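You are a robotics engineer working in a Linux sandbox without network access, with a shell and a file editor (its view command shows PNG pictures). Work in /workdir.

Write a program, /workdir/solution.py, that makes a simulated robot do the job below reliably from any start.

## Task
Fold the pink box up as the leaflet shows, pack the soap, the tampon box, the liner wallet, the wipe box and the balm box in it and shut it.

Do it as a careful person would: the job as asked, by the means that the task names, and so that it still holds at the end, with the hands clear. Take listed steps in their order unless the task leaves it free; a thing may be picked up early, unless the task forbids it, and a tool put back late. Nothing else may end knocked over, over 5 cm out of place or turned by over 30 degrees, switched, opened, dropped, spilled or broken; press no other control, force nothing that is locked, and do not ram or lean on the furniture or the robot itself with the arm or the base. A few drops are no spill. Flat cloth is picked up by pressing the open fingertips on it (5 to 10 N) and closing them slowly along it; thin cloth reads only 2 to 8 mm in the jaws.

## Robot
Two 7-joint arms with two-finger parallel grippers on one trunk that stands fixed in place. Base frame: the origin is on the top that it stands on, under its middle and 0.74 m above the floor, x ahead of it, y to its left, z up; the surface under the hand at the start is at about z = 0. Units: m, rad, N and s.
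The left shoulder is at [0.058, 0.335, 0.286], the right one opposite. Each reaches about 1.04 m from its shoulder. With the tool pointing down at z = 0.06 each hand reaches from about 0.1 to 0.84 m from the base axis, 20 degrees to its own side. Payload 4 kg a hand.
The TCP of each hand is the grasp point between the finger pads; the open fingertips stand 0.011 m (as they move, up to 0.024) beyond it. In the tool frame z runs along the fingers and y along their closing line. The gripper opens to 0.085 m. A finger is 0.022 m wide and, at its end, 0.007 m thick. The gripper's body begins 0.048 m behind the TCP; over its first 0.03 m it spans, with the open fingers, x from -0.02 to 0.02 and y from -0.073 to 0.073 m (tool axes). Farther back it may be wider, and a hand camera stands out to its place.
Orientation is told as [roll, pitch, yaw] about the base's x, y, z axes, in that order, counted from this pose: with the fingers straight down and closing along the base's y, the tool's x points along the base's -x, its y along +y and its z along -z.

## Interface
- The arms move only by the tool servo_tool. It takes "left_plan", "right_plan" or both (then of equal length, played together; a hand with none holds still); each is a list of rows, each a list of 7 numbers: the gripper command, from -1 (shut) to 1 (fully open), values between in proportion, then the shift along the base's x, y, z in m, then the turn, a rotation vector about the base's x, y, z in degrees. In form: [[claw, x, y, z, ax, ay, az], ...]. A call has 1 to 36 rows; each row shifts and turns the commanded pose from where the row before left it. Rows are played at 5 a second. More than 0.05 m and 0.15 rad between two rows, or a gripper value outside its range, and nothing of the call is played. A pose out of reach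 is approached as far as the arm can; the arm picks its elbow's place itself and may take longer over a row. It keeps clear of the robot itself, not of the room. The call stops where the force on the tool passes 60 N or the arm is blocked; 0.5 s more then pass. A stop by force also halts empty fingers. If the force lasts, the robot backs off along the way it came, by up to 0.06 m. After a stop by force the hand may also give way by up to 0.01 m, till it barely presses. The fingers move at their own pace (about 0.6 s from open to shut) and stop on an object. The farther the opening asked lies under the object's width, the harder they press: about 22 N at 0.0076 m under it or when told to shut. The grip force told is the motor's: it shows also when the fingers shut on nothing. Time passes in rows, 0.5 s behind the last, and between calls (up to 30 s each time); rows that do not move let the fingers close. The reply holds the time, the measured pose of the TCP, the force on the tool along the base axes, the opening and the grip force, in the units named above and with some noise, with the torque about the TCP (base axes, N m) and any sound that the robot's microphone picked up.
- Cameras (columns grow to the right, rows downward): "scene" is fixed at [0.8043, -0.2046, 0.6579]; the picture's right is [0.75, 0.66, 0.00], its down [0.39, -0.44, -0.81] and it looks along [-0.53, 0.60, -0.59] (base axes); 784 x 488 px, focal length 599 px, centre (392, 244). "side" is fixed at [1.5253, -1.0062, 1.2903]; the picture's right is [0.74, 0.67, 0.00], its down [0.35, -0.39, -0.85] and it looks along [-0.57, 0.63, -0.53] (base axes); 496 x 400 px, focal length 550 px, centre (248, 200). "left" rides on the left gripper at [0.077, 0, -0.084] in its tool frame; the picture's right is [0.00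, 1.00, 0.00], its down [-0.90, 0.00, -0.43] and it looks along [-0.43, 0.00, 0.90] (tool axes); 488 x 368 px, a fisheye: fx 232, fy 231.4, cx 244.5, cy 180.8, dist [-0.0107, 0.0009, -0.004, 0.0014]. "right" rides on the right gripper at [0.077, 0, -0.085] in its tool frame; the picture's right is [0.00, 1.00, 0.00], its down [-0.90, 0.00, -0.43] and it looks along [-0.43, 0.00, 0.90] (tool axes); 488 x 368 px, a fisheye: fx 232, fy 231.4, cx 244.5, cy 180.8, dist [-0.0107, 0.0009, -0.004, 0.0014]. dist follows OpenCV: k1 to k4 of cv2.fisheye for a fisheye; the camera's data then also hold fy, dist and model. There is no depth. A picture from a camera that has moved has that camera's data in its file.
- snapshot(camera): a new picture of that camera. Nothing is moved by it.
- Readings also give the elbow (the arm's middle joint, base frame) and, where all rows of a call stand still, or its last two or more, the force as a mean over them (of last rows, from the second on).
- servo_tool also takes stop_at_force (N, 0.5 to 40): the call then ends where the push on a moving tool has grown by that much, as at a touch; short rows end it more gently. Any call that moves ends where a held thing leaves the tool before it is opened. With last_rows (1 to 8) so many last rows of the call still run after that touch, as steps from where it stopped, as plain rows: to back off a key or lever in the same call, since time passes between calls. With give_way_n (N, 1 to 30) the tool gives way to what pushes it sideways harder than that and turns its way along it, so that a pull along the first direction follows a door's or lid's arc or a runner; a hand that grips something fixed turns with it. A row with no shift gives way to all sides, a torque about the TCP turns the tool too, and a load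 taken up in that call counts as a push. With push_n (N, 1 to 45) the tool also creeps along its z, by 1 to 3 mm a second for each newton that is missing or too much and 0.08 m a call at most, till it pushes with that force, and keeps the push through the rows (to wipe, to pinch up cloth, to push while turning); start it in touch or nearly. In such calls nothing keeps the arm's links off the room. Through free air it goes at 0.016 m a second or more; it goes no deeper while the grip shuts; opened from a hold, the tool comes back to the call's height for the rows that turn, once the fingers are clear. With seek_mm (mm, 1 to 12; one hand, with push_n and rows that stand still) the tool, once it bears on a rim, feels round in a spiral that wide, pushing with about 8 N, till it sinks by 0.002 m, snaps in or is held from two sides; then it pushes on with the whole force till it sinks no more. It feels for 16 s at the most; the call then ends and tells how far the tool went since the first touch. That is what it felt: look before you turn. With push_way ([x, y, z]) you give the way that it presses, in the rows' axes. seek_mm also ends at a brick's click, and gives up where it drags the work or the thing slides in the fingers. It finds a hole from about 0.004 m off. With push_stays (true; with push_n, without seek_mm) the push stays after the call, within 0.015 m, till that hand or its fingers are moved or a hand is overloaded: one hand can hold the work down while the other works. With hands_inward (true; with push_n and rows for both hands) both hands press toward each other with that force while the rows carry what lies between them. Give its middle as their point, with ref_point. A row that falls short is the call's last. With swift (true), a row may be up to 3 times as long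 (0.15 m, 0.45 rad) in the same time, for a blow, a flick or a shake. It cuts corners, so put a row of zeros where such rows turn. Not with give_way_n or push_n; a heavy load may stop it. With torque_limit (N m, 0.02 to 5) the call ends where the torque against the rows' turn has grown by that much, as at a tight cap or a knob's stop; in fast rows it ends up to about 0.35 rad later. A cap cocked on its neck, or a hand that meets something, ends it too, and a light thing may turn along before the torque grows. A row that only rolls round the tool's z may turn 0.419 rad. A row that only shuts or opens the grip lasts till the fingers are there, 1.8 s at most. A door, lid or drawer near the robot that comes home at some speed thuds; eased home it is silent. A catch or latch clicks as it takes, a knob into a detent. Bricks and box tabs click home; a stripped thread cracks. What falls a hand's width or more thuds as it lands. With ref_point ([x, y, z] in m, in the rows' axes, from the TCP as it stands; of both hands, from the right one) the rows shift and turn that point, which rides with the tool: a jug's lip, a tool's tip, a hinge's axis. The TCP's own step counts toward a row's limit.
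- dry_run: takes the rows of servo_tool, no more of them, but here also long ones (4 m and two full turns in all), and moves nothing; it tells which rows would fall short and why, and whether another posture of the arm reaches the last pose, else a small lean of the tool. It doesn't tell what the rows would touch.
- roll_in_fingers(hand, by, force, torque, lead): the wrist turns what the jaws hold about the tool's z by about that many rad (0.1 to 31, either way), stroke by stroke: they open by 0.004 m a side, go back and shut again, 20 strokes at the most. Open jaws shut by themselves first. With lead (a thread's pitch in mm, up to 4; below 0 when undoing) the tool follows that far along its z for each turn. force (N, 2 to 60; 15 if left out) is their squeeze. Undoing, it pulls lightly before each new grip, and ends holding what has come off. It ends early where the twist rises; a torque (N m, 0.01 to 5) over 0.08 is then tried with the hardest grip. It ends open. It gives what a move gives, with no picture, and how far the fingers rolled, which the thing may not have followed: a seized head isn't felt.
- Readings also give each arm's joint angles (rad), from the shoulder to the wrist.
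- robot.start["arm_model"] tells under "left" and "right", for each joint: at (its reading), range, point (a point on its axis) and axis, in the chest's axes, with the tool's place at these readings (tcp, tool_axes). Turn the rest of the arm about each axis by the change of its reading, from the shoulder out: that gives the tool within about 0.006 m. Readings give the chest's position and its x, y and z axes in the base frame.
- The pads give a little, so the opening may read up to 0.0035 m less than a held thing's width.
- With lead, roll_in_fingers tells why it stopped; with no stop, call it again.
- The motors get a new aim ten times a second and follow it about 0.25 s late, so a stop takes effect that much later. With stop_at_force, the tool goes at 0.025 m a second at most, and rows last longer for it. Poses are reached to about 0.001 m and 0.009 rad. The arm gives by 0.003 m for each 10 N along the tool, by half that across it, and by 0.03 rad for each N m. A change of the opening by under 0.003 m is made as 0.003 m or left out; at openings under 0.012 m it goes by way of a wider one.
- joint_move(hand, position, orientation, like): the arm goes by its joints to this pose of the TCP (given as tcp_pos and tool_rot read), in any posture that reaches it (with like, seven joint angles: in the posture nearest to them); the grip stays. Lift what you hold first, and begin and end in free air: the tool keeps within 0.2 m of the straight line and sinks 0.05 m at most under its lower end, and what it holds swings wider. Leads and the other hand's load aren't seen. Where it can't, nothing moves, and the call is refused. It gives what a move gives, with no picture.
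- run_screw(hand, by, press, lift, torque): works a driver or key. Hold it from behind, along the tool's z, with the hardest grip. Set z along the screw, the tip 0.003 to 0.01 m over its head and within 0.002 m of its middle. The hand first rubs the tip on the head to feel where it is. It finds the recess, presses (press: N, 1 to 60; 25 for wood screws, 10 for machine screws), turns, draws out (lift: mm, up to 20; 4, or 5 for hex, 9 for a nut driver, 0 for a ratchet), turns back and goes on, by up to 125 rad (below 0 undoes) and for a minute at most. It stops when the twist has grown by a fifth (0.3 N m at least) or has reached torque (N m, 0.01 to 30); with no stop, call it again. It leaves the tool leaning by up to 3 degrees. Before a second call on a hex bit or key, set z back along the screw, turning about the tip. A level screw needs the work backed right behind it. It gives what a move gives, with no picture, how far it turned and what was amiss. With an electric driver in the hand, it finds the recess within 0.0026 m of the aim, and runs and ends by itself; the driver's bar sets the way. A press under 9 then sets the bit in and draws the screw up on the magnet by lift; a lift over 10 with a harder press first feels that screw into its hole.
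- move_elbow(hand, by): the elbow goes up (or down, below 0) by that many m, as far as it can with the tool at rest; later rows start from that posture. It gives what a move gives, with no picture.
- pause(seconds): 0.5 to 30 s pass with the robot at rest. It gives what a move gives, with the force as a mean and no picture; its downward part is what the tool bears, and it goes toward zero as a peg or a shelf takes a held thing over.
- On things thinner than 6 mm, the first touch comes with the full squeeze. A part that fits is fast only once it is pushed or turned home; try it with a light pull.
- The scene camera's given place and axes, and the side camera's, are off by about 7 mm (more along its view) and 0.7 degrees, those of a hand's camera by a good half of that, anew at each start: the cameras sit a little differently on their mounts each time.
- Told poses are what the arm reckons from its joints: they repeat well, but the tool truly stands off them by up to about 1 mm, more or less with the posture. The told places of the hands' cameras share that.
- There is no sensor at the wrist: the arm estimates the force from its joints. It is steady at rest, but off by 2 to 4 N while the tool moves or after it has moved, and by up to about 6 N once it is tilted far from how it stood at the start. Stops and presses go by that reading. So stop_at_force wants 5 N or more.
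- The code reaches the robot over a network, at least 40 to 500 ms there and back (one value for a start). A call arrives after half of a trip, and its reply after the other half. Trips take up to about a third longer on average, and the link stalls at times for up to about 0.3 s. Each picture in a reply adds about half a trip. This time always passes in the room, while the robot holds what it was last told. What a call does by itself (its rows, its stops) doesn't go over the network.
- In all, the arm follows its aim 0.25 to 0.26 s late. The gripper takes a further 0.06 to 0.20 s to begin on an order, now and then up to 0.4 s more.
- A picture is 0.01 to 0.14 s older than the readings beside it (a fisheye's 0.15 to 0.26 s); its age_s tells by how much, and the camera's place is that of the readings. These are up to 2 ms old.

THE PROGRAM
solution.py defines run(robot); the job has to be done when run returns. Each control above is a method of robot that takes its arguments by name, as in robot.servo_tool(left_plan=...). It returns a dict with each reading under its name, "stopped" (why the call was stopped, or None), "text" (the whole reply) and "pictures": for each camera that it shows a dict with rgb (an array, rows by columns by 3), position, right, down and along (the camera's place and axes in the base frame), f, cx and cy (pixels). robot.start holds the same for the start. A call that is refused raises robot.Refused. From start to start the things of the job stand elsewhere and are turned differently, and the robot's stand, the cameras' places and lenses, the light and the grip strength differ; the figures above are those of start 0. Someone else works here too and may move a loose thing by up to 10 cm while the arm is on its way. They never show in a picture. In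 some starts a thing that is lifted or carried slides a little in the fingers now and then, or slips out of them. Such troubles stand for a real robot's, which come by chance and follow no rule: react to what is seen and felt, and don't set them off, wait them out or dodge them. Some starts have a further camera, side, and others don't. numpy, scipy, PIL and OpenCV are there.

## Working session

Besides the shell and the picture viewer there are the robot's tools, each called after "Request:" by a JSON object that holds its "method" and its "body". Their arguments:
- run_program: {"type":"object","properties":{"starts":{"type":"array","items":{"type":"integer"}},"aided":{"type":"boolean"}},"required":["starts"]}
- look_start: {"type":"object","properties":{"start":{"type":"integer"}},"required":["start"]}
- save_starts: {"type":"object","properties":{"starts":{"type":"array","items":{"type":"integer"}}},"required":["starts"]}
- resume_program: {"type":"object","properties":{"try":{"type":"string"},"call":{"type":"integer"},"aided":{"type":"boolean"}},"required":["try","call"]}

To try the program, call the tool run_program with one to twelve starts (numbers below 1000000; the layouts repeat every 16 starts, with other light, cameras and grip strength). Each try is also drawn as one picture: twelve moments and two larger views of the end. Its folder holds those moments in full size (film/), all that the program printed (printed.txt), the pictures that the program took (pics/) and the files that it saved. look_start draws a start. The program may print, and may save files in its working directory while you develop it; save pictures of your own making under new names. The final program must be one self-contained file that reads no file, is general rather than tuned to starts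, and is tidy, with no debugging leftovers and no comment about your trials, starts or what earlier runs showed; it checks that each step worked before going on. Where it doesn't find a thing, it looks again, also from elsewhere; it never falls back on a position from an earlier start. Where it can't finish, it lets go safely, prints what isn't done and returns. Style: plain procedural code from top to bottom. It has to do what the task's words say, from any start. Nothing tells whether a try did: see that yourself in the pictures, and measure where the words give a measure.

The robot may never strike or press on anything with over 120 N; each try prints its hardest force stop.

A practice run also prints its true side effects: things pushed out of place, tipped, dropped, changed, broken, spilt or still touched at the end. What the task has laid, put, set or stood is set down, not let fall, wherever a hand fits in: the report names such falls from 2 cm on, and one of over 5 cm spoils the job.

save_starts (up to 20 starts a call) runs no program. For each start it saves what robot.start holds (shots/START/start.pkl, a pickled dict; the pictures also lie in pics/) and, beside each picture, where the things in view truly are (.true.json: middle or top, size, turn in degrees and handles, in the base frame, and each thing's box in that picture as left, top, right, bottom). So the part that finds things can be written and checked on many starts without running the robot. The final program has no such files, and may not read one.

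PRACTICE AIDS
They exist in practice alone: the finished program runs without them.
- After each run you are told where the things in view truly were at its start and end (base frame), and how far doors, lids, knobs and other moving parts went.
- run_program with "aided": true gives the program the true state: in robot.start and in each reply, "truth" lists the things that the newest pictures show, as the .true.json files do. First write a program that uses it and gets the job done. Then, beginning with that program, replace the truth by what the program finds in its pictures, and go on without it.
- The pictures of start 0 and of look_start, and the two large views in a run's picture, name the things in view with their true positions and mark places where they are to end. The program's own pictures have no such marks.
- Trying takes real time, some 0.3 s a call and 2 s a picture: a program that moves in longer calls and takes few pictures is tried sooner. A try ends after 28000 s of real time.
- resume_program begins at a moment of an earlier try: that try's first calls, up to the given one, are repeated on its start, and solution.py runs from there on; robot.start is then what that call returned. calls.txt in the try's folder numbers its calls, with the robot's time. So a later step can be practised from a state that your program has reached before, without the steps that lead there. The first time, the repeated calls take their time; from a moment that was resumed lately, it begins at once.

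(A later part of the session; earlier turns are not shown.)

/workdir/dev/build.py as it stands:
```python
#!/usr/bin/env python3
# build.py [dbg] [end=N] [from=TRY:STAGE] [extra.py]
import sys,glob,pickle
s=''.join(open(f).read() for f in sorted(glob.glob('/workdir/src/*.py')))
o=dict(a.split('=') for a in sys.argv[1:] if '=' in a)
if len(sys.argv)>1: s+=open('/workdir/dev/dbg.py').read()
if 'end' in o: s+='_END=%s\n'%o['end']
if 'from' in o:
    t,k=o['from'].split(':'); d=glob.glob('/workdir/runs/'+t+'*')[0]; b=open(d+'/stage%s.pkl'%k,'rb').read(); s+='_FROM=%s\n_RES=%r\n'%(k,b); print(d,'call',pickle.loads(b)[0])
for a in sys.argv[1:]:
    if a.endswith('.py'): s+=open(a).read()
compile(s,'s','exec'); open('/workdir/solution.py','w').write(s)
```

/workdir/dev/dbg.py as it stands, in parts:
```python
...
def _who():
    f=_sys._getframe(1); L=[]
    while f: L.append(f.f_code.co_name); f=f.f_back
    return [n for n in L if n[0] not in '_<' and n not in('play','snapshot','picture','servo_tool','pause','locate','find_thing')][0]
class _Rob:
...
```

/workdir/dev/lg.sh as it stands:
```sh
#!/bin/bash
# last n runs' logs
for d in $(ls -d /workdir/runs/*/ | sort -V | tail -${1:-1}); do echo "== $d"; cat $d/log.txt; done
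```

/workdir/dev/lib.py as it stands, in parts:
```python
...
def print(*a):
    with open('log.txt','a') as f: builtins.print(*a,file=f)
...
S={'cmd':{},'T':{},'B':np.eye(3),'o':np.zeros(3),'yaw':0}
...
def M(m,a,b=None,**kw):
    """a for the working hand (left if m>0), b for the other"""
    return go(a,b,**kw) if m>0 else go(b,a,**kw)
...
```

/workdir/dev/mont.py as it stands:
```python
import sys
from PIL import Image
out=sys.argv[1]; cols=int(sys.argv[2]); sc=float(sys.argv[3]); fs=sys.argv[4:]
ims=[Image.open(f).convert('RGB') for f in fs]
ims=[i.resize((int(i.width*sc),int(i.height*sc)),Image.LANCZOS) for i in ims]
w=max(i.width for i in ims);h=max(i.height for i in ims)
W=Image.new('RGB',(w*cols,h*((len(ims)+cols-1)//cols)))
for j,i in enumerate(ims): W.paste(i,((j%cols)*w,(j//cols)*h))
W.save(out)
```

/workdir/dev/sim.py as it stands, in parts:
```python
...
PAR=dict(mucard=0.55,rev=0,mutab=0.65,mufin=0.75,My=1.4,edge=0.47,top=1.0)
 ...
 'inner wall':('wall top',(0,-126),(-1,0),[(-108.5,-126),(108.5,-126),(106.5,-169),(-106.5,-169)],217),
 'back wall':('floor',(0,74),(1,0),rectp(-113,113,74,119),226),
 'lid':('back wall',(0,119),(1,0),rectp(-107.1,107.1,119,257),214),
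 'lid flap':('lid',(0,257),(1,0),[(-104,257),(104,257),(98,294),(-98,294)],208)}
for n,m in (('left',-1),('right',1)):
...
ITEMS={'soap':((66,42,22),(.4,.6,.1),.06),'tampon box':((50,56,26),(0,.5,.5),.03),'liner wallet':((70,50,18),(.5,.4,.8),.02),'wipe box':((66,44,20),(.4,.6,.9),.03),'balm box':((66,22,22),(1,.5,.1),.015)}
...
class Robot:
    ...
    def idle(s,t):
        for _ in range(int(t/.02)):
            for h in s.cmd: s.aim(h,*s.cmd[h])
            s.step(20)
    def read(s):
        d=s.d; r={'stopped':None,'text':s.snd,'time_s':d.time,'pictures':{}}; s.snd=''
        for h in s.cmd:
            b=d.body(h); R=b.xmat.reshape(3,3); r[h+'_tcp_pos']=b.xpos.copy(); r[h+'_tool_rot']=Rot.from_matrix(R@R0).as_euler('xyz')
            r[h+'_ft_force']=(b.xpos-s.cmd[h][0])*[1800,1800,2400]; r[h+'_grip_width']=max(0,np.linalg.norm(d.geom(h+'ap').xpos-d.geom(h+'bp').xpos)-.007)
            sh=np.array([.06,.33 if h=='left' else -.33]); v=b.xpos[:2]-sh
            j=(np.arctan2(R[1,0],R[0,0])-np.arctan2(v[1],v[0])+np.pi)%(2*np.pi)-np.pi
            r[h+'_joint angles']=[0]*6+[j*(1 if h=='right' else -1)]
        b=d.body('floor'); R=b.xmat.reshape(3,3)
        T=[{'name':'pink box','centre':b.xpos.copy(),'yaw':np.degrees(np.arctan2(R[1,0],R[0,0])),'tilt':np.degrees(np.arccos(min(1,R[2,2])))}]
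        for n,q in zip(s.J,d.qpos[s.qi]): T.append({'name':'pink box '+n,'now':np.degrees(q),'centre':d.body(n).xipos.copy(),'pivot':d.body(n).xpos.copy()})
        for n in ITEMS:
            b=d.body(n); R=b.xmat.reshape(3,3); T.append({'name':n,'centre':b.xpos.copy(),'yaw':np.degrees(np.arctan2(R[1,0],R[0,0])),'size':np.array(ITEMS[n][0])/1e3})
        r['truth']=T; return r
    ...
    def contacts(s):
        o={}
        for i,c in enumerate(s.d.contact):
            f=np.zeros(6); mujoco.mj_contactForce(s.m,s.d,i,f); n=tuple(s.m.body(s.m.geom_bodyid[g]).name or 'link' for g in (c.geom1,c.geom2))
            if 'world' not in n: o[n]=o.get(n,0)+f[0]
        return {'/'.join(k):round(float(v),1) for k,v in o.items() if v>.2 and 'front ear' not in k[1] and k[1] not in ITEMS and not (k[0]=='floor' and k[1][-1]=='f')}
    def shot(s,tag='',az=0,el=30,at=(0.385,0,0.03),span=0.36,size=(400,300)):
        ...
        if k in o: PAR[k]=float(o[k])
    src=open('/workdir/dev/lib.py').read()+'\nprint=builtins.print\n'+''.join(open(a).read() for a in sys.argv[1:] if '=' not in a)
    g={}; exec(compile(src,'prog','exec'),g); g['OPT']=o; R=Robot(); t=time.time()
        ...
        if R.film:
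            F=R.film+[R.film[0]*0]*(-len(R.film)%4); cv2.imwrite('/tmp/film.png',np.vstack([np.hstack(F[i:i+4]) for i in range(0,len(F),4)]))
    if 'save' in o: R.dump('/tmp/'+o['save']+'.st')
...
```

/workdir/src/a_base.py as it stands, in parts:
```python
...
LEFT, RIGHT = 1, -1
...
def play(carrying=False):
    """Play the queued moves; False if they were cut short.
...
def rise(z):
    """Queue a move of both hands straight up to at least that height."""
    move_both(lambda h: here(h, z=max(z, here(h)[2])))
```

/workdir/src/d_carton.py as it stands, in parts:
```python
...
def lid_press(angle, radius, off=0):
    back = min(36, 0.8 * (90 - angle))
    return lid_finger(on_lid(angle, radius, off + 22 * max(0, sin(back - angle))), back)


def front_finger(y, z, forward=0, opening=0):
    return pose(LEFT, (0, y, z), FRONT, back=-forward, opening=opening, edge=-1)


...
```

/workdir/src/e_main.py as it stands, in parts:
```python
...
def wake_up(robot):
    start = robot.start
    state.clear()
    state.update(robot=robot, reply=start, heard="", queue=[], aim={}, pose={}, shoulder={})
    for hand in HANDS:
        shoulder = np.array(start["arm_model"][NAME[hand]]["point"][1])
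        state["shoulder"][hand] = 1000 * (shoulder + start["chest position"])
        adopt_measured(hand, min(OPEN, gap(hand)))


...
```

View /workdir/runs/029_start4/film.png

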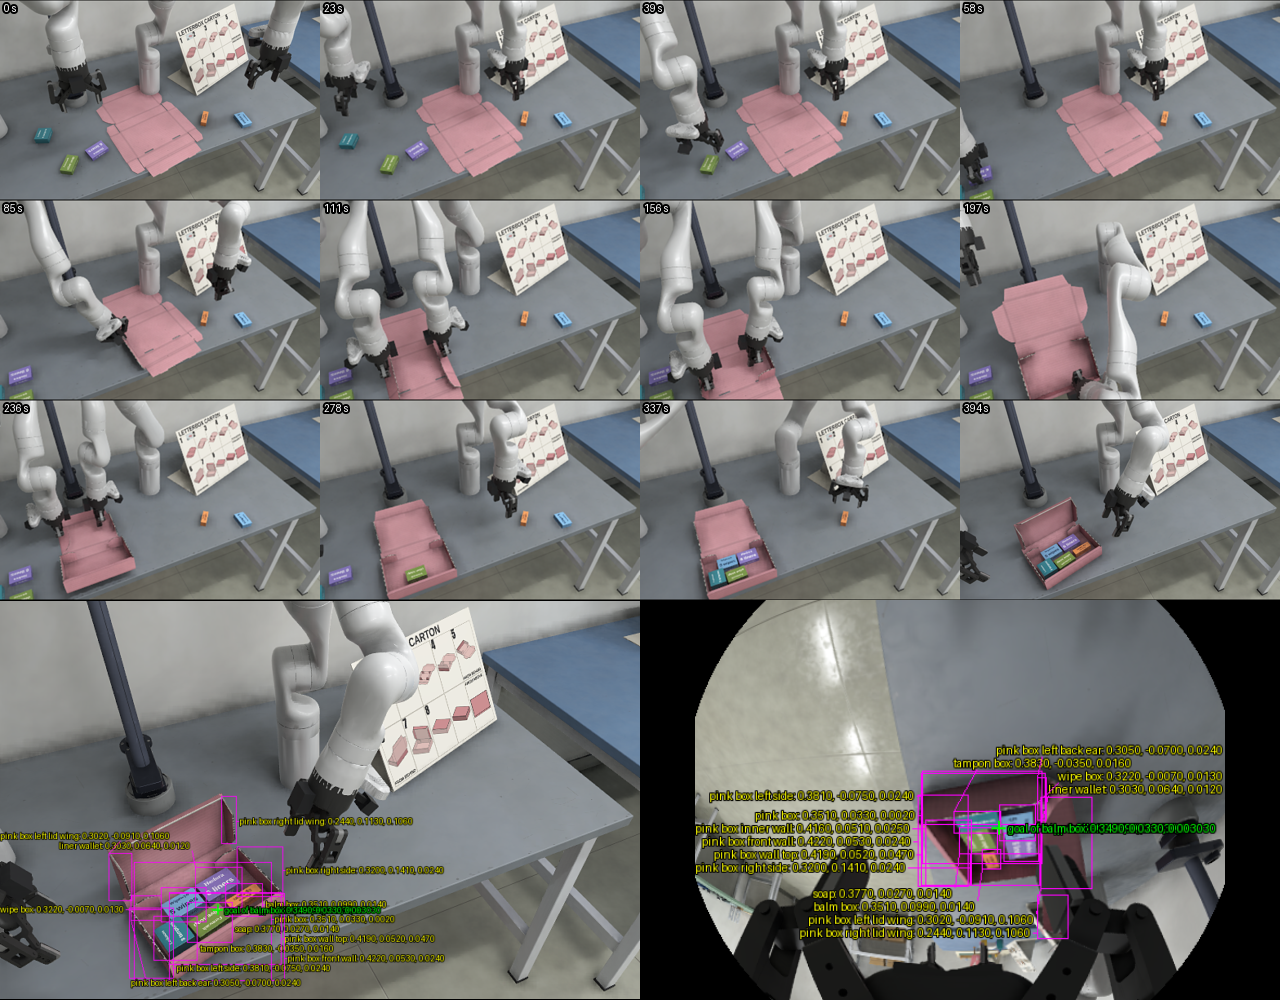

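```bash
cd /workdir; cat runs/026_start4/log.txt | cut -c1-200; sed -n '/def close/,$p' dev/s3_ok026.py | head -80; grep -n "def " dev/s3_ok026.py; ls runs/029_start4 runs/029_start4/pics | head -40; nproc; tail -12 runs/029_start4/calls.txt
```

```text
[4|221s]  box(401 -6 2 y90.0 t0) LS=90 RS=90 LBE=88 RBE=89 BW=14 LID=3 LW=100 RW=97 FL=52
[9|229s]  box(1 23 2 y0.0 t0) LS=90 RS=90 RFE=90 LBE=88 RBE=89 FW=89 WT=90 IW=89 LW=100 RW=97
soap 180.0 [0.066, 0.042, 0.022] -180.0
[10|235s] got R(-297 -31 90.3)e(-1.1 -0.4 -0.8)f(-2 2 0)w42
[11|240s] put R(-9 -23 89.5)e(-1.2 0.2 -0.4)f(-1 1 0)w47
tampon box 90.0 [0.056, 0.05, 0.026] -180.0
[12|245s] got R(-295 124 90.4)e(-0.5 -0.2 -1.0)f(-1 0 1)w55
[13|250s] put R(-73 -16 90.4)e(-1.5 -0.4 0.3)f(0 -1 2)w62
liner wallet 180.0 [0.07, 0.05, 0.018] -180.0
[14|255s] got R(-298 46 90.6)e(-1.7 0.2 -0.4)f(-2 1 1)w48
[15|260s] put R(43 32 90.1)e(-1.9 0.6 0.1)f(-2 1 1)w55
wipe box -3.0 [0.066, 0.044, 0.02] 177.0
[16|266s] got L(605 -27 92.7)e(1.1 -0.3 1.6)f(0 1 -4)w44
[17|271s] put L(-28 34 90.9)e(1.7 -0.9 0.9)f(0 1 0)w49
balm box 140.0 [0.066, 0.022, 0.022] 140.0
[18|276s] got L(466 41 90.4)e(1.4 -0.7 0.2)f(-1 1 -1)w22
[19|280s] put L(64 -23 90.3)e(1.0 -1.9 0.2)f(1 0 -1)w27
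[24|282s]  LS=90 RS=90 LBE=88 RBE=89 FW=89 WT=90 IW=89 LW=100 RW=97
soap [-10. -26.  14.] -88.0
tampon box [-68. -16.  16.] 179.0
liner wallet [43. 33. 12.] -90.0
wipe box [-28.  35.  13.] -91.0
balm box [ 63. -22.  14.] 90.0
[25|288s] pinch L(57 -74 14.4)e(1.9 -3.6 0.6)f(0 -2 0)w10 R(-2 276 4.9)e(-2.4 1.0 -0.1)f(-1 2 1)w0 box(-1 -4 2 y0.3 t0) IW=90 FL=72
[26|291s] 60 R(-2 177 141.4)e(-1.8 -0.5 0.5)f(-2 2 0)w0 LID=10 FL=52
[27|293s] 90 R(-2 86 168.8)e(-2.4 0.5 -0.5)f(-3 1 2)w0 LID=14
[28|294s] 60 L(56 -73 14.4)e(1.5 -2.2 0.6)f(0 -1 1)w10 R(-2 24 150.9)e(-1.9 1.2 -0.2)f(-2 1 2)w0 box(-1 -2 2 y0.0 t1) RBE=90 LID=28
[29|299s] front L(1 -115 31.5)e(0.7 -1.6 0.7)f(1 -1 0)w70 R(-2 24 150.7)e(-2.1 1.1 -0.4)f(-3 1 2)w0 box(0 -21 2 y1.1 t0) BW=90 LID=20
[30|300s] stop L(1 -86 31.2)e(1.3 -1.6 0.4)f(1 -3 0)w70 R(-2 24 150.5)e(-2.3 1.5 -0.6)f(-3 1 2)w0 box(0 1 5 y-0.1 t2) WT=89 LID=27
[31|301s] 50 L(1 -86 31.0)e(1.3 -1.4 0.2)f(1 -2 1)w70 R(-2 4 136.9)e(-2.2 1.0 0.2)f(-1 0 1)w0 box(0 1 4 y-0.1 t2) LID=39
[32|302s] 40 L(1 -86 31.0)e(1.4 -1.3 0.2)f(2 -1 1)w70 R(-3 -12 121.7)e(-2.5 0.4 0.9)f(-2 0 2)w0 LID=49
[33|302s] 28 L(1 -86 31.0)e(1.4 -1.3 0.2)f(1 -1 0)w70 R(-2 -23 100.2)e(-2.4 0.7 -0.7)f(-1 1 4)w0 LID=62
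[35|304s] down L(1 -116 46.4)e(1.0 -1.1 0.4)f(-1 -1 0)w0 R(-2 16 64.1)e(-2.0 1.6 -0.0)f(-2 1 2)w0 LBE=90 LID=78
[36|305s] push L(1 -103 48.7)e(1.4 -2.2 0.7)f(0 -1 -1)w0 R(-2 16 64.3)e(-2.0 1.3 0.2)f(-2 1 2)w0
[37|306s] push L(1 -94 52.4)e(1.4 -2.9 0.4)f(1 -5 -3)w0 R(-2 17 67.5)e(-2.1 1.8 1.7)f(-1 3 8)w0 LID=74 FL=68
[38|307s] push L(2 -83 53.3)e(1.7 -4.0 0.1)f(0 -5 -2)w0 R(-2 18 69.6)e(-2.0 1.9 2.1)f(-3 4 8)w0 LID=72 FL=87
[39|308s] push L(2 -73 55.7)e(1.9 -2.7 -0.3)f(2 -4 -5)w0 R(-2 19 71.4)e(-1.8 2.2 3.1)f(-3 5 11)w0 LID=70 FL=103
[40|309s] push L(2 -64 56.8)e(1.9 -2.8 -0.5)f(0 -5 -3)w0 R(-2 18 69.9)e(-2.0 1.9 1.6)f(-2 3 9)w0 BW=89 LID=72 FL=118
[41|310s] in L(2 -65 53.7)e(1.8 -4.3 -1.6)f(0 -5 -4)w0 R(-2 17 67.4)e(-1.8 2.6 5.2)f(-3 6 16)w0 BW=91 LID=74 FL=120
[42|310s] in L(3 -70 52.8)e(2.7 -4.6 -2.5)f(2 -6 -7)w0 R(-2 16 63.2)e(-1.7 3.1 6.3)f(-5 7 22)w0 LID=78 FL=115
[43|311s] in L(1 -74 55.5)e(0.9 -1.3 0.2)f(0 0 -1)w0 R(-2 12 52.2)e(-2.2 0.4 -0.2)f(0 1 3)w0 LID=92 FL=88
[44|313s] home L(1 -50 46.9)e(1.3 -1.6 0.6)f(0 0 0)w0 R(-2 12 57.0)e(-1.8 0.1 -0.3)f(-1 -1 2)w0 BW=87 LID=94 FL=85
[45|314s] off L(1 -50 120.7)e(1.4 -1.5 0.7)f(1 0 0)w0 R(-2 12 120.1)e(-2.2 0.4 0.1)f(0 -1 0)w0
[50|316s] end LS=90 RS=90 LBE=89 RBE=89 FW=89 WT=89 IW=90 BW=87 LID=94 LW=100 RW=97 FL=85
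1:def lidpt(e,u,d=1.5): return 74-u*cosd(e)+d*sind(e),46.5+u*sind(e)+d*cosd(e)
2:def shut():
10:    def b(e,d=0,u=U):
runs/029_start4:
calls.txt
film
film.png
log.txt
pics
printed.txt
solution.py
stage0.pkl
stage1.pkl
stage2.pkl
stage3.pkl
stage4.pkl
stage5.pkl
stage6.pkl
stage7.pkl
stage8.pkl

runs/029_start4/pics:
000_left.json
000_left.png
000_right.json
000_right.png
000_scene.json
000_scene.png
000_side.json
000_side.png
002_left.json
002_left.png
003_right.json
003_right.png
006_left.json
006_left.png
007_right.json
007_right.png
009_left.json
009_left.png
010_right.json
010_right.png
013_right.json
2
148 359.5 s snapshot
149 362.6 s servo_tool
150 365.8 s servo_tool
151 365.9 s snapshot
152 371.8 s servo_tool
153 378.5 s servo_tool
154 387.0 s servo_tool
155 387.8 s servo_tool
156 392.0 s servo_tool
157 392.1 s snapshot
158 392.3 s snapshot
159 394.3 s servo_tool
```

```bash
cd /workdir; cat dev/s3_ok026.py
python3 dev/mont.py /tmp/m.png 2 1.3 $(ls runs/029_start4/pics/*.png | tail -6); ls runs/029_start4/pics/*.png | tail -6
```

```text
def lidpt(e,u,d=1.5): return 74-u*cosd(e)+d*sind(e),46.5+u*sind(e)+d*cosd(e)
def shut():
    O=lambda k,v:float(OPT.get(k,v)); U=O('u',72); E=O('e',13)
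    k=lambda z,w,y=0:PR((55,-70.5+y,z),0,22,w)
    f=lambda y,z,l=0:P((0,y,z),270,0,l,off=(11,0,0),m=-1)
    mv([k(75,28),k(40,28)],[f(266,120),f(266,60)],v=240); mv(k(14,28),f(266,20),v=120)
    mv([k(14,0)]*4,f(264,5)); rep('pinch'); shot('pinch')
    mv(None,[f(74+184*cosd(a),184*sind(a)-26+a/8) for a in (10,20,30,40,50,60)],v=150); rep('60',['right'])
    mv(None,[f(74+184*cosd(a),184*sind(a)-26+a/8) for a in (70,80,90)],v=150); rep('90',['right'])
    def b(e,d=0,u=U):
        l=min(36,(90-e)*.8); return f(*lidpt(e,u,1.5+d+22*max(0,sind(l-e))),l)
    mv(None,[b(80,0,123),b(70,0,124),b(60,0,125)],v=150); rep('60'); shot('60'); con()
    g=lambda y,z,l=0,w=0:P((0,y+O('dy',0),z),270,0,-l,w,off=(-11,0,0))
    mv([k(14,25,-3),k(14,50,-15),k(14,50,-15),k(66,50,-15),P((40,-125,70),320,10,-14,60),g(-115,45,28,70),g(-104,36,28,70)],rot=42); rep('front'); shot('front')
    mv(g(-75,36,28,70),v=80); rep('stop')
    for e,u in ((50,125),(40,125),(28,123)): mv(None,b(e,-1,u),v=120); rep(str(e)); shot(str(e))
    snap('left')
    mv([g(-100,46,14,30),g(-104,46)],[b(26,-1),b(E,-2)]); rep('down'); shot('down')
    for e,y,z,l in ((E,-90,48,0),(E+2,-80,52,0),(E+4,-68,54,4),(E+5,-59,58,10),(E+5,-50,60,14)):
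        mv(g(y,z,l),b(e,-2),v=50); rep('push'); shot('push')
    con()
    for e,d,y in ((13,-4,-50),(7,-4,-55),(2,-4,-62)):
        mv(g(y,58,14),b(e,d),v=50); rep('in'); shot('in')
    con()
    mv([g(-78,60,14),g(-75,85,14),g(-38,85,14)]); mv(g(-38,49,14),b(3,0),v=60); rep('home'); shot('home')
    mv(at('left',z=120),at('right',z=120)); rep('off'); wait(1); full('end'); shot('end'); con()
runs/029_start4/pics/169_left.png
runs/029_start4/pics/171_left.png
runs/029_start4/pics/179_left.png
runs/029_start4/pics/182_left.png
runs/029_start4/pics/189_left.png
runs/029_start4/pics/190_right.png
```

View /tmp/m.png

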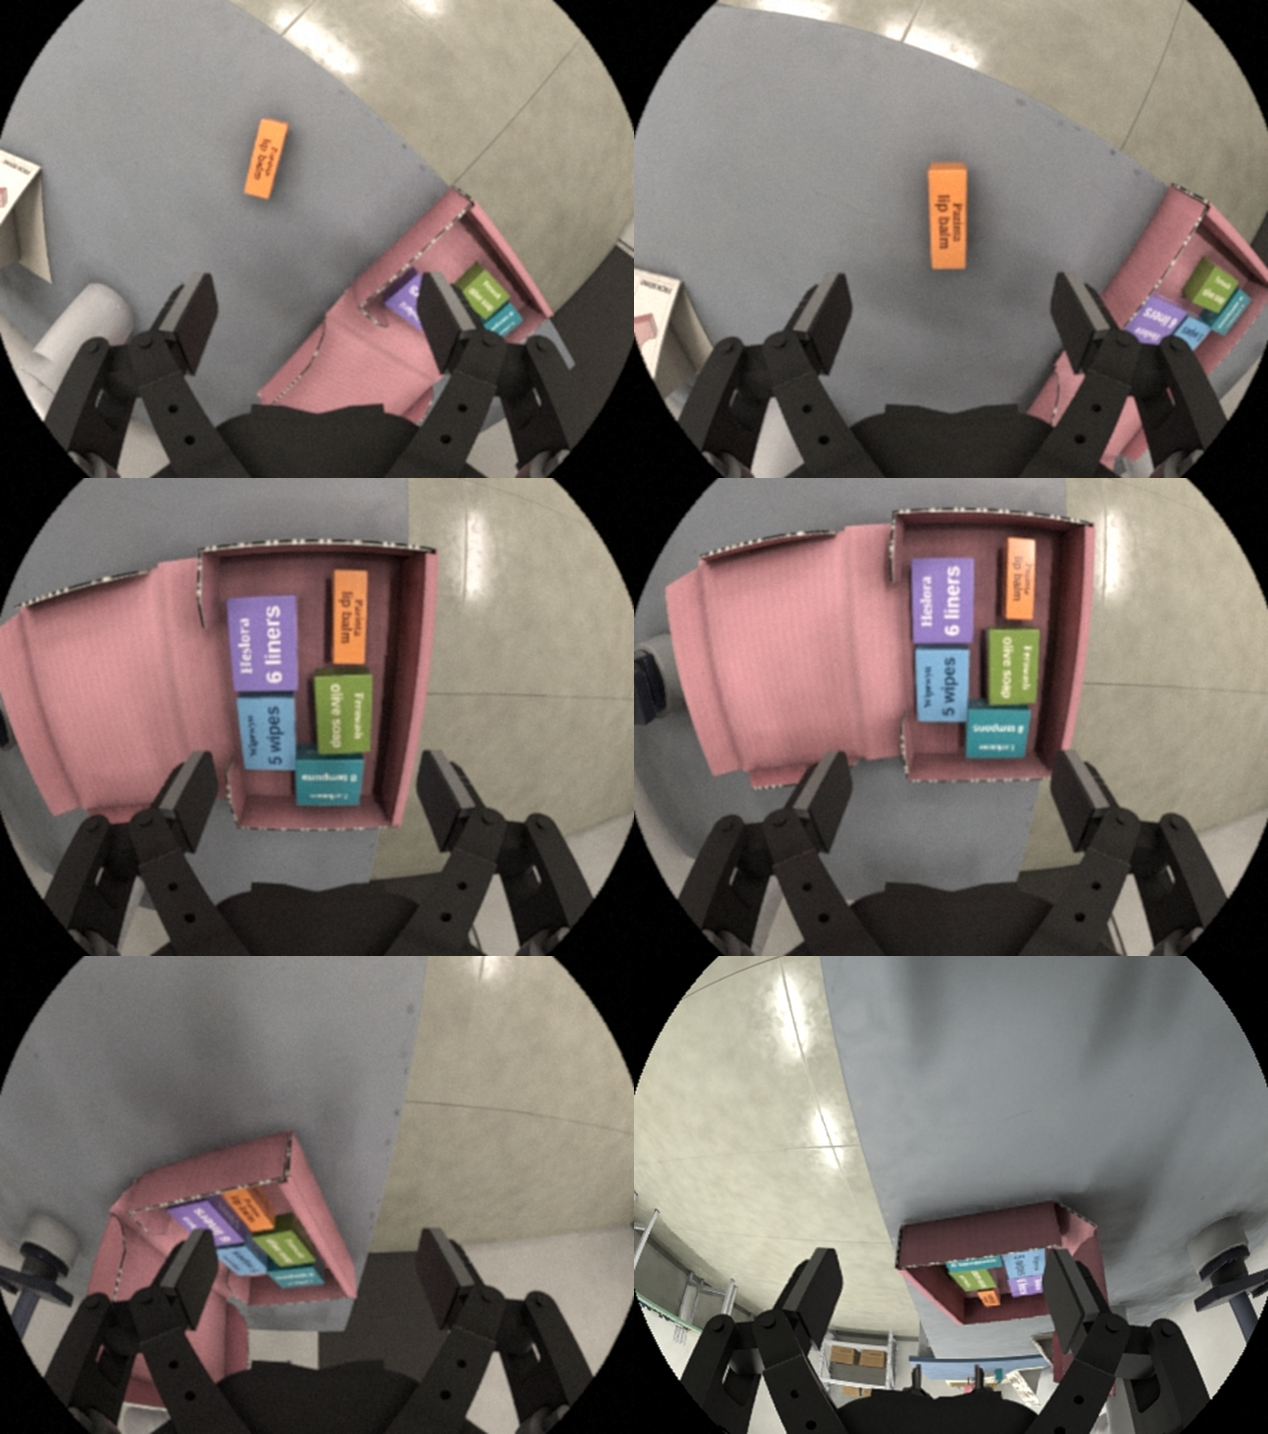

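```bash
cd /workdir; cat > dev/fine.py <<'E'
_move=move
def move(*a,**k):
    _move(*a,**k)
    if _sys._getframe(1).f_code.co_name in _FINE: play()
_FINE=('tuck_lid',)
E
sed -i "s/not in('play',/not in('play','move',/" dev/dbg.py; dev/build.py dbg from=029:8 dev/fine.py
```

```text
/workdir/runs/029_start4 call 149
```

Request:
{"method": "resume_program", "body": {"try": "029_start4", "call": 149, "aided": true}}

```text
start 4: the program ran to its end; ended at 401 s after 22 calls; force stops 0; side effects: none; picture: runs/030_start4/film.png
truly, at the start (base frame, m): pink box middle [0.314, 0.242, 0.002], turned 99.0 degrees; soap middle [0.338, -0.088, 0.011], turned 148.0 degrees; pink box inside top [0.312, 0.241, 0.003], turned 99.0 degrees; tampon box middle [0.165, -0.156, 0.013], turned 158.0 degrees; liner wallet middle [0.315, 0.014, 0.009], turned -71.0 degrees; wipe box middle [0.405, 0.599, 0.01], turned -3.0 degrees; balm box middle [0.336, 0.46, 0.011], turned 140.0 degrees; pink box left side middle [0.334, 0.109, 0.002], turned to 0.0 degrees (shut 90.0, open 0.0); pink box left front ear middle [0.432, 0.124, 0.002], turned to -0.0 degrees (shut 90.0, open 0.0); pink box right front ear middle [0.392, 0.389, 0.002], turned to -0.0 degrees (shut 90.0, open 0.0); pink box left back ear middle [0.239, 0.095, 0.002], turned to 0.0 degrees (shut 90.0, open 0.0); pink box right side middle [0.294, 0.374, 0.002], turned to 0.0 degrees (shut 90.0, open 0.0); pink box left lid wing middle [0.144, 0.091, 0.002], turned to 0.0 degrees (shut 90.0, open 0.0); pink box front wall middle [0.41, 0.256, 0.002], turned to -0.0 degrees (shut 90.0, open 0.0); pink box wall top middle [0.435, 0.26, 0.002], turned to -0.0 degrees (shut 90.0, open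 0.0); pink box inner wall middle [0.46, 0.264, 0.002], turned to -0.0 degrees (shut 90.0, open 0.0)
truly, at the end (base frame, m): pink box middle [0.397, 0.0, 0.002], turned 90.0 degrees; soap middle [0.419, -0.012, 0.014], turned -88.0 degrees; pink box inside top [0.395, 0.0, 0.003], turned 90.0 degrees; tampon box middle [0.408, -0.074, 0.016], turned 179.0 degrees; liner wallet middle [0.36, 0.043, 0.012], turned 90.0 degrees; wipe box middle [0.358, -0.03, 0.013], turned 89.0 degrees; balm box middle [0.417, 0.063, 0.014], turned -91.0 degrees; pink box right lid wing middle [0.394, 0.107, 0.029], turned to 92.4 degrees (shut 90.0, open 0.0); pink box right side middle [0.398, 0.112, 0.024], turned to 89.2 degrees (shut 90.0, open 0.0); pink box left lid wing middle [0.392, -0.106, 0.029], turned to 93.6 degrees (shut 90.0, open 0.0); pink box left side middle [0.396, -0.111, 0.024], turned to 89.2 degrees (shut 90.0, open 0.0); pink box right front ear middle [0.469, 0.083, 0.024], turned to 89.6 degrees (shut 90.0, open 0.0); pink box left front ear middle [0.467, -0.083, 0.024], turned to 89.6 degrees (shut 90.0, open 0.0); pink box right back ear middle [0.327, 0.087, 0.024], turned to 89.4 degrees (shut 90.0, open 0.0); pink box left back ear middle [0.326, -0.086, 0.024], turned to 89.4 degrees (shut 90.0, open 0.0); pink box lid middle [0.39, 0.0, 0.046], turned to 93.0 degrees (shut 90.0, open 0.0)
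truly, parts that move: pink box left side turns from 90 (shut) to 0 (open) degrees: 0 at the start, 0 to 144.7 on the way, 89.2 at the end; pink box left front ear turns from 90 (shut) to 0 (open) degrees: -0 at the start, -19.9 to 172 on the way, 89.6 at the end; pink box right front ear turns from 90 (shut) to 0 (open) degrees: -0 at the start, -18.1 to 146.5 on the way, 89.6 at the end; pink box left back ear turns from 90 (shut) to 0 (open) degrees: 0 at the start, -20.3 to 90 on the way, 89.4 at the end; pink box right side turns from 90 (shut) to 0 (open) degrees: 0 at the start, 0 to 144 on the way, 89.2 at the end; pink box left lid wing turns from 90 (shut) to 0 (open) degrees: 0 at the start, 0 to 172 on the way, 93.6 at the end; pink box front wall turns from 90 (shut) to 0 (open) degrees: -0 at the start, -0.7 to 91 on the way, 89.3 at the end; pink box wall top turns from 90 (shut) to 0 (open) degrees: -0 at the start, -0 to 97.3 on the way, 88.2 at the end
The box is folded, packed and shut.
```

```bash
cd /workdir; dev/lg.sh | cut -c1-190
```

```text
== /workdir/runs/030_start4/
== 8 shut_lid call 150 t 364 cpu 1
[151|367] look box(3 -1 y0.0) LS=89 RS=89 LFE=90 LBE=87 RBE=86 FW=89 WT=88 IW=91 BW=16
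  see True m0.96 (399 -2 89.5) BW~14 box(2 1 y0.4)
[153|372] raise_lid L(56 -70 13|0 -1 1|w10) R(-1 278 8|-2 2 1|w0) RFE=90 LW=94 RW=94 FL=65
[154|379] raise_lid box(2 -10 y0.4) LID=25 FL=52
[155|382] tuck_lid L(0 -115 30|1 -1 0|w70) box(2 -10 y0.4)
[156|383] tuck_lid L(0 -84 31|1 -3 -2|w70) LID=29
[157|384] tuck_lid L(0 -84 30|1 -1 0|w70) LID=63
[158|386] tuck_lid L(0 -114 46|0 0 -1|w0) R(-1 14 65|-1 -1 4|w0) LBE=90 BW=90 LID=78
[159|387] tuck_lid L(0 -100 48|1 0 -1|w0) R(-1 14 65|-1 0 3|w0)
[160|388] tuck_lid L(0 -92 51|1 -5 -3|w0) R(-1 16 68|-3 1 11|w0) LID=76 FL=66
[161|389] tuck_lid L(0 -81 55|2 -4 -1|w0) R(0 17 68|-3 1 5|w0) BW=88 FL=79
[162|390] tuck_lid L(0 -69 56|1 -7 -2|w0) R(0 18 69|-4 4 6|w0) FL=100
[163|391] tuck_lid L(0 -69 55|-1 -7 -5|w0) R(-1 15 66|-5 5 13|w0) LID=78 FL=106
[164|392] tuck_lid L(0 -73 55|0 -4 -2|w0) R(0 15 61|-3 5 13|w0) LID=84 FL=93
[165|392] tuck_lid L(0 -74 56|2 0 0|w0) R(0 12 54|-1 2 6|w0) BW=90 LID=90 FL=91
[166|394] tuck_lid R(0 12 54|0 1 4|w0) RBE=90
[167|395] tuck_lid L(0 -48 49|2 0 2|w0) R(0 11 57|-1 1 2|w0) BW=88 LID=93 FL=87
DONE
```

```bash
cd /workdir; ls -la /tmp/*.st; cat > dev/sim2.py <<'E'
# local model with the new API:  from sim2 import *; g,R=make(load='x', mufin=..)
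import sys,glob,numpy as np,cv2,mujoco
sys.path.insert(0,'/workdir/dev'); import sim
from sim import Robot,PAR,ITEMS,Rot
DEF=dict(PAR)
AB={'left side':'LS','right side':'RS','left front ear':'LFE','right front ear':'RFE','left back ear':'LBE','right back ear':'RBE','front wall':'FW','wall top':'WT','inner wall':'IW','back wall':'BW','lid':'LID','left lid wing':'LW','right lid wing':'RW','lid flap':'FL'}
def setj(R,n,rest,q=None):
    i=R.J.index(n); R.d.qpos[R.qi[i]]=np.radians(rest if q is None else q); R.qmax[i]=np.radians(rest)/.57+.42 if rest>0 else 0
def make(stage='packed',x=377,err=(0,0,0),extra='',flap=52,wing=94,bw=14,lid=3,**par):
    PAR.update(DEF); PAR.update(rev=1); PAR.update(par)
    R=Robot((x/1e3,0,90))
    for n in R.J:
        if 'side' in n: setj(R,n,86,86 if stage=='ears' else 90)
        if 'ear' in n: setj(R,n,89)
    if stage!='ears':
        for n in('front wall','wall top','inner wall'): setj(R,n,50,90)
        R.d.eq_active[-3:]=1
    if stage=='packed':
        setj(R,'back wall',bw); setj(R,'lid',lid); setj(R,'lid flap',flap); setj(R,'left lid wing',wing); setj(R,'right lid wing',wing)
        mujoco.mj_forward(R.m,R.d); b=R.d.body('floor')
        for n,p in zip(ITEMS,[(-8,-23),(-71,-16),(45,31),(-30,35),(63,-21)]):
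            a=R.m.jnt_qposadr[R.m.body(n).jntadr[0]]; R.d.qpos[a:a+3]=b.xpos+b.xmat.reshape(3,3)@[p[0]/1e3,p[1]/1e3,.002+ITEMS[n][0][2]/2e3]; R.d.qpos[a+3:a+7]=b.xquat
    R.idle(.4); R.start=R.read()
    R.start['arm_model']={h:{'point':[0,[.058,y,0]]} for h,y in(('left',.335),('right',-.335))}; R.start['chest position']=[0,0,.286]
    g={}; exec(compile(''.join(open(f).read() for f in sorted(glob.glob('/workdir/src/*.py')))+'\n'+extra,'prog','exec'),g)
    g['wake_up'](R); S=g['state']
    def ang(n): return np.degrees(R.d.qpos[R.qi[R.J.index(n)]])
    def true():
        b=R.d.body('floor'); M=b.xmat.reshape(3,3); return b.xpos[0]*1e3,b.xpos[1]*1e3,np.degrees(np.arctan2(M[1,0],M[0,0])),np.degrees(np.arccos(min(1,M[2,2])))
    def nm(k): return {'flap':'lid flap'}.get(k,k) if isinstance(k,str) else ('right ' if k[1]>0 else 'left ')+k[0].replace('wing','lid wing')
    def locate(view,folds):
        t=true(); S['box'].update(x=t[0]+err[0],y=t[1]+err[1],yaw=t[2]+err[2])
        for k in folds: S['box'][k]=t[3] if k=='floor' else ang(nm(k))
        return True
    S['box']={'name':'box'}; S['things']={}; locate(None,[k for k in g['PANELS'] if k!='floor']); g['locate']=locate; g['picture']=lambda h:g['play']()
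    def rep(keys=('back wall','lid','lid flap')):
        t=true(); s='box(%.0f %.0f y%.0f t%.0f)'%(*g['to_box'](np.array(t[:2])),t[2]-S['box']['yaw'],t[3]); r=R.read()
        for h in('left','right'):
            f=r[h+'_ft_force']; s+=' %s(%.0f %.0f %.0f)'%(h[0],f[1],-f[0],f[2])
        return (s+' '+' '.join('%s=%.0f'%(AB[k],ang(k)) for k in keys)).replace('-0 ','0 ').replace('-0)','0)')
    g['rep']=rep; g['ang']=ang; R.peak=np.zeros(4); st=R.step
    def step(n):
        st(n); R.peak=np.maximum(R.peak,[*(np.linalg.norm((R.d.body(h).xpos-R.cmd[h][0])*[1800,1800,2400]+250*R.d.qvel[R.m.joint(h+'0').dofadr[0]:][:3]) for h in('left','right')),ang('lid flap'),true()[0]])
    R.step=step
    return g,R
def fine(g,R,names,shots=True,**kw):
    m=g['move']
    def move(*a,**k):
        m(*a,**k); f=sys._getframe(1)
        if f.f_code.co_name in names:
            g['play'](); print(len(R.film),g['rep'](**kw),R.contacts() if shots else '')
            if shots: R.shot(str(len(R.film)),az=90,el=8,at=(.39,0,.08),span=.3,size=(320,260))
    g['move']=move
def film(R):
    F=R.film+[R.film[0]*0]*(-len(R.film)%4); cv2.imwrite('/tmp/film.png',np.vstack([np.hstack(F[i:i+4]) for i in range(0,len(F),4)]))
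E
cat > /tmp/t1.py <<'E'
import sys,time; sys.path.insert(0,'/workdir/dev')
from sim2 import *
t=time.time()
g,R=make(); g['look'](1,'back wall',y=30); print(g['raise_lid'](),g['rep']()); fine(g,R,['tuck_lid'],False); g['tuck_lid'](); g['play'](); print(g['rep'](),R.peak,time.time()-t)
E
python3 /tmp/t1.py
```

```text
-rw-r--r-- 1 agent agent 1482 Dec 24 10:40 /tmp/ears.st
-rw-r--r-- 1 agent agent 1516 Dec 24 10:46 /tmp/front.st
-rw-r--r-- 1 agent agent 1624 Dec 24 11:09 /tmp/lid.st
-rw-r--r-- 1 agent agent 1482 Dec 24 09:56 /tmp/sides.st
True box(1 -2 y-1 t0) l(1 1 -1) r(0 2 1) BW=90 LID=28 FL=55
0 box(1 -3 y-1 t0) l(1 -1 1) r(0 2 1) BW=90 LID=28 FL=54 
0 box(1 -1 y0 t0) l(1 -5 1) r(0 2 1) BW=90 LID=28 FL=54 
0 box(1 -1 y0 t0) l(1 -4 0) r(0 3 3) BW=90 LID=60 FL=54 
0 box(1 -1 y0 t0) l(0 0 -1) r(0 -1 7) BW=88 LID=78 FL=54 
0 box(1 -1 y0 t0) l(0 -1 -1) r(0 -1 6) BW=88 LID=78 FL=54 
0 box(1 0 y0 t0) l(0 -5 -2) r(0 0 8) BW=88 LID=76 FL=64 
0 box(1 0 y0 t0) l(0 -7 -2) r(0 2 10) BW=87 LID=73 FL=82 
0 box(1 0 y0 t0) l(0 -9 -4) r(0 4 13) BW=87 LID=71 FL=97 
0 box(1 0 y0 t0) l(0 -9 -6) r(0 7 26) BW=87 LID=72 FL=98 
0 box(1 0 y0 t0) l(0 -6 -4) r(0 6 21) BW=88 LID=78 FL=94 
0 box(1 0 y0 t0) l(0 1 -1) r(0 5 19) BW=88 LID=83 FL=96 
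0 box(1 0 y0 t0) l(0 -2 -1) r(0 3 13) BW=89 LID=85 FL=95 
0 box(1 0 y0 t0) l(0 -2 5) r(0 1 1) BW=89 LID=91 FL=92 
box(1 0 y0 t0) l(0 -1 -1) r(0 0 -1) BW=89 LID=91 FL=91 [ 10.83777974  29.92785909  98.09241961 379.99918112] 5.103876352310181
```

```bash
cd /workdir; cat > /tmp/tuck.py <<'E'
import sys,time; sys.path.insert(0,'/workdir/dev')
from sim2 import *
from multiprocessing import Pool
NEW='''
def tuck_lid():
    R,E0,E1,Z,YF=P_['R'],P_['E0'],P_['E1'],P_['Z'],P_['YF']
    move(LEFT, [front_finger(-118, 45, 28, 70), front_finger(-106, 36, 28, 70)])
    move(LEFT, front_finger(-75, 36, 28, 70), speed=80)
    move(RIGHT, [lid_press(50, 125, -1), lid_press(40, 125, -1), lid_press(28, 123, -1)], speed=120)
    move(LEFT, [front_finger(-100, 46, 14, 30), front_finger(-108, Z), front_finger(-108, Z)],
         [lid_press(26, R, -1), lid_press(E0, R, -2)])
    for y, z, forward, angle, off in (
            (-88, Z, 0, E0, -2), (-72, Z, 0, (E0+2*E1)/3, -2), (YF, Z+1, 8, E1, -2),
            (YF, Z+4, 10, 13, -4), (YF-4, 58, 10, 8, -P_['D']), (-65, 58, 10, 4, -P_['D'])):
        move(LEFT, front_finger(y, z, forward), lid_press(angle, R, off), speed=40)
    move(LEFT, [front_finger(-78, 60, 14), front_finger(-75, 85, 14), front_finger(-38, 85, 14)])
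    move(LEFT, front_finger(-38, 51, 14), lid_press(3, R), speed=60)
    play()
    rise(120)
'''
def rnd(k):
    r=np.random.default_rng(k); u=r.uniform
    return dict(mufin=u(.5,1.0),mutab=u(.4,.8),mucard=u(.35,.65),My=u(1.1,1.8),err=(u(-3,3),u(-3.5,3.5),u(-.7,.7)),flap=u(40,58),wing=u(88,100))
def one(a):
    k,P=a; p=rnd(k); g,R=make(extra=NEW+'P_=%r'%P if P else '',**p)
    g['look'](1,'back wall',y=30); g['raise_lid'](); 
    if P and P.get('v'): print(p); fine(g,R,['tuck_lid'])
    g['tuck_lid'](); g['play']()
    if P and P.get('v'): film(R)
    return g['ang']('lid')>80 and g['ang']('lid flap')>75,R.peak,g['rep']()
if __name__=='__main__':
    N=int(sys.argv[1])
    for s in sys.argv[2:]:
        P=None if s=='old' else {**dict(R=60,E0=18,E1=20,Z=51,YF=-55,D=5),**eval('dict(%s)'%s)}
        if P and 'v' in P: print(one((N,P))); continue
        with Pool(2) as pl: o=pl.map(one,[(k,P) for k in range(N)])
        pk=np.array([x[1] for x in o]); print(s,'ok',sum(x[0] for x in o),'/',N,'fail',[k for k,x in enumerate(o) if not x[0]],'peak',pk.mean(0).round(),pk.max(0).round(),flush=True)
E
export OMP_NUM_THREADS=1 OPENBLAS_NUM_THREADS=1; time python3 /tmp/tuck.py 20 old R=60 R=72 R=48 R=60,E0=20,E1=23
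```

```text
old ok 6 / 20 fail [1, 2, 3, 4, 5, 6, 8, 9, 11, 12, 13, 14, 15, 17] peak [ 27.  53. 105. 389.] [ 50.  71. 124. 406.]
R=60 ok 0 / 20 fail [0, 1, 2, 3, 4, 5, 6, 7, 8, 9, 10, 11, 12, 13, 14, 15, 16, 17, 18, 19] peak [ 30.  64. 111. 391.] [ 46.  67. 127. 407.]
R=72 ok 5 / 20 fail [1, 2, 3, 4, 5, 6, 8, 9, 10, 11, 12, 13, 14, 15, 17] peak [ 38.  54.  97. 389.] [ 80.  76. 120. 416.]
R=48 ok 0 / 20 fail [0, 1, 2, 3, 4, 5, 6, 7, 8, 9, 10, 11, 12, 13, 14, 15, 16, 17, 18, 19] peak [ 20.  56. 110. 390.] [ 29.  58. 115. 426.]
R=60,E0=20,E1=23 ok 0 / 20 fail [0, 1, 2, 3, 4, 5, 6, 7, 8, 9, 10, 11, 12, 13, 14, 15, 16, 17, 18, 19] peak [ 37.  61. 100. 388.] [ 53.  69. 116. 401.]
real	3m18.157s
user	6m8.488s
sys	0m0.379s
```

```bash
cd /workdir; export OMP_NUM_THREADS=1; python3 /tmp/tuck.py 1 R=72,v=1 | cut -c1-330; cp /tmp/film.png /tmp/f1.png; python3 /tmp/tuck.py 0 R=60,v=1 | cut -c1-330
```

```text
{'mufin': 0.7559108123501284, 'mutab': 0.7801854785303741, 'mucard': 0.3932478838158901, 'My': 1.7640546129960708, 'err': (-1.1290112879370873, -0.5367148571919707, 0.45878363134861844), 'flap': 47.3655844546449, 'wing': 94.59512425207672}
0 box(1 -3 y-1 t0) l(1 -1 1) r(0 2 2) BW=90 LID=27 FL=49 {'back wall/left back ear': 0.2, 'back wall/right back ear': 0.2, 'lid/rightaf': 2.4}
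1 box(1 -2 y0 t0) l(1 -6 1) r(0 2 1) BW=90 LID=28 FL=49 {'front wall/leftbf': 4.9, 'back wall/left back ear': 1.0, 'back wall/right back ear': 1.0, 'lid/rightaf': 2.2, 'lid/rightbf': 0.4}
2 box(1 -1 y0 t0) l(1 -5 0) r(-1 4 4) BW=90 LID=60 FL=49 {'front wall/leftbf': 4.6, 'back wall/left back ear': 1.6, 'back wall/right back ear': 1.6, 'lid/rightaf': 2.3, 'lid/rightbf': 1.4}
3 box(1 -1 y0 t0) l(0 1 -1) r(0 -2 9) BW=88 LID=73 FL=49 {'lid/rightaf': 3.7, 'lid/rightbf': 3.1, 'left lid wing/left back ear': 0.6, 'right lid wing/right back ear': 0.7}
4 box(1 -1 y0 t0) l(0 -1 0) r(0 -1 8) BW=88 LID=73 FL=49 {'lid/rightaf': 3.5, 'lid/rightbf': 2.9, 'left lid wing/left back ear': 0.2, 'right lid wing/right back ear': 0.3}
5 box(1 -1 y0 t0) l(1 -9 -1) r(0 2 13) BW=87 LID=70 FL=71 {'back wall/left back ear': 0.2, 'back wall/right back ear': 0.2, 'lid/rightaf': 7.0, 'lid/rightbf': 6.2, 'leftaf/lid flap': 3.7, 'leftbf/lid flap': 4.0, 'left lid wing/left back ear': 3.2, 'right lid wing/right back ear': 3.2}
6 box(1 0 y0 t0) l(1 -11 -2) r(0 6 16) BW=86 LID=68 FL=91 {'back wall/left back ear': 0.2, 'back wall/right back ear': 0.2, 'lid/rightaf': 9.3, 'lid/rightbf': 8.3, 'leftaf/lid flap': 5.2, 'leftbf/lid flap': 5.5, 'left lid wing/left back ear': 3.4, 'right lid wing/right back ear': 3.4}
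7 box(1 0 y0 t0) l(0 -11 -8) r(0 11 33) BW=87 LID=68 FL=90 {'lid/rightaf': 17.5, 'lid/rightbf': 16.6, 'leftaf/lid flap': 6.5, 'leftbf/lid flap': 6.8, 'left lid wing/left back ear': 1.8, 'right lid wing/right back ear': 1.8}
8 box(1 0 y0 t0) l(0 -13 -12) r(0 13 44) BW=87 LID=69 FL=83 {'lid/rightaf': 22.7, 'lid/rightbf': 21.7, 'leftaf/lid flap': 7.5, 'leftbf/lid flap': 7.9, 'left lid wing/left back ear': 1.6, 'right lid wing/right back ear': 1.6}
9 box(1 0 y0 t0) l(0 -14 -12) r(0 14 48) BW=87 LID=71 FL=73 {'lid/rightaf': 24.7, 'lid/rightbf': 23.7, 'leftaf/lid flap': 8.2, 'leftbf/lid flap': 8.5, 'left lid wing/left back ear': 2.1, 'right lid wing/right back ear': 2.1}
10 box(1 0 y0 t0) l(1 -27 -18) r(0 27 70) BW=85 LID=61 FL=91 {'lid/rightaf': 38.1, 'lid/rightbf': 35.5, 'leftaf/lid flap': 13.3, 'leftbf/lid flap': 13.7, 'left lid wing/left back ear': 1.5, 'right lid wing/right back ear': 1.5}
11 box(1 0 y0 t0) l(0 -16 3) r(0 17 42) BW=87 LID=69 FL=114 {'leftaf/inner wall': 5.6, 'leftbf/inner wall': 5.9, 'lid/rightaf': 22.4, 'lid/rightbf': 21.5, 'link/lid flap': 11.3, 'leftaf/lid flap': 4.0, 'leftbf/lid flap': 4.1, 'left lid wing/left back ear': 2.3, 'right lid wing/right back ear': 2.3}
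(np.False_, array([ 37.00437715,  75.8891531 , 116.45175616, 411.50964398]), 'box(1 -36 y0 t0) l(0 -8 0) r(0 10 -2) BW=71 LID=49 FL=85')
{'mufin': 0.8184808436607272, 'mutab': 0.5079146855055482, 'mucard': 0.3622920571808584, 'My': 1.1115693448699704, 'err': (1.879621435201635, 2.8892890409440524, 0.1492900860740518), 'flap': 53.13093809771197, 'wing': 94.52349989758507}
0 box(-2 -2 y-1 t0) l(1 -1 1) r(0 1 1) BW=90 LID=28 FL=56 {'back wall/left back ear': 0.2, 'back wall/right back ear': 0.2, 'lid/rightaf': 1.5}
1 box(-2 -1 y0 t0) l(1 -4 0) r(0 1 1) BW=90 LID=29 FL=56 {'front wall/leftbf': 3.1, 'back wall/left back ear': 0.9, 'back wall/right back ear': 0.9, 'lid/rightaf': 1.5}
2 box(-2 0 y0 t0) l(1 -3 0) r(0 3 2) BW=90 LID=61 FL=56 {'front wall/leftbf': 2.8, 'back wall/left back ear': 1.5, 'back wall/right back ear': 1.5, 'lid/rightaf': 1.4, 'lid/rightbf': 0.9}
3 box(-2 0 y0 t0) l(0 1 -1) r(0 -2 7) BW=88 LID=74 FL=55 {'lid/rightaf': 3.0, 'lid/rightbf': 2.6, 'left lid wing/left back ear': 0.8, 'right lid wing/right back ear': 0.8}
4 box(-2 0 y0 t0) l(0 -1 0) r(0 -2 6) BW=88 LID=74 FL=55 {'lid/rightaf': 2.7, 'lid/rightbf': 2.3, 'left lid wing/left back ear': 0.4, 'right lid wing/right back ear': 0.5}
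5 box(-2 0 y0 t0) l(0 -5 0) r(0 1 9) BW=87 LID=72 FL=75 {'lid/rightaf': 5.1, 'lid/rightbf': 4.6, 'leftaf/lid flap': 2.1, 'leftbf/lid flap': 2.3, 'left lid wing/left back ear': 2.1, 'right lid wing/right back ear': 2.1}
6 box(-2 1 y0 t0) l(0 -7 -1) r(0 3 12) BW=87 LID=69 FL=97 {'lid/rightaf': 6.7, 'lid/rightbf': 6.1, 'leftaf/lid flap': 3.1, 'leftbf/lid flap': 3.2, 'left lid wing/left back ear': 1.9, 'right lid wing/right back ear': 1.9}
7 box(-2 1 y0 t0) l(0 -6 -6) r(0 8 27) BW=87 LID=69 FL=97 {'lid/rightaf': 13.9, 'lid/rightbf': 13.1, 'leftaf/lid flap': 3.8, 'leftbf/lid flap': 4.0, 'left lid wing/left back ear': 0.3, 'right lid wing/right back ear': 0.3}
8 box(-2 1 y0 t0) l(0 -6 -8) r(0 9 33) BW=88 LID=71 FL=95 {'lid/rightaf': 16.5, 'lid/rightbf': 16.0, 'leftaf/lid flap': 3.9, 'leftbf/lid flap': 3.9}
9 box(-2 0 y0 t0) l(0 -3 -2) r(0 7 30) BW=88 LID=76 FL=88 {'wall top/lid flap': 6.8, 'lid/rightaf': 15.4, 'lid/rightbf': 14.9, 'leftaf/lid flap': 1.0, 'leftbf/lid flap': 1.5}
10 box(-2 1 y0 t3) l(0 -22 -1) r(0 14 28) BW=88 LID=81 FL=62 {'back wall/left back ear': 0.2, 'back wall/right back ear': 0.2, 'left lid wing/left back ear': 1.1, 'right lid wing/right back ear': 1.1}
11 box(-2 1 y0 t0) l(0 -2 16) r(0 1 0) BW=90 LID=88 FL=13 {'wall top/lid flap': 11.9, 'lid/left back ear': 0.6, 'lid/right back ear': 0.6, 'lid/leftaf': 7.4, 'lid/leftbf': 7.4}
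(np.False_, array([ 25.10614741,  34.96502457,  96.90379361, 395.9102457 ]), 'box(-1 -17 y-2 t0) l(0 0 -1) r(0 0 -1) BW=86 LID=64 FL=31')
```

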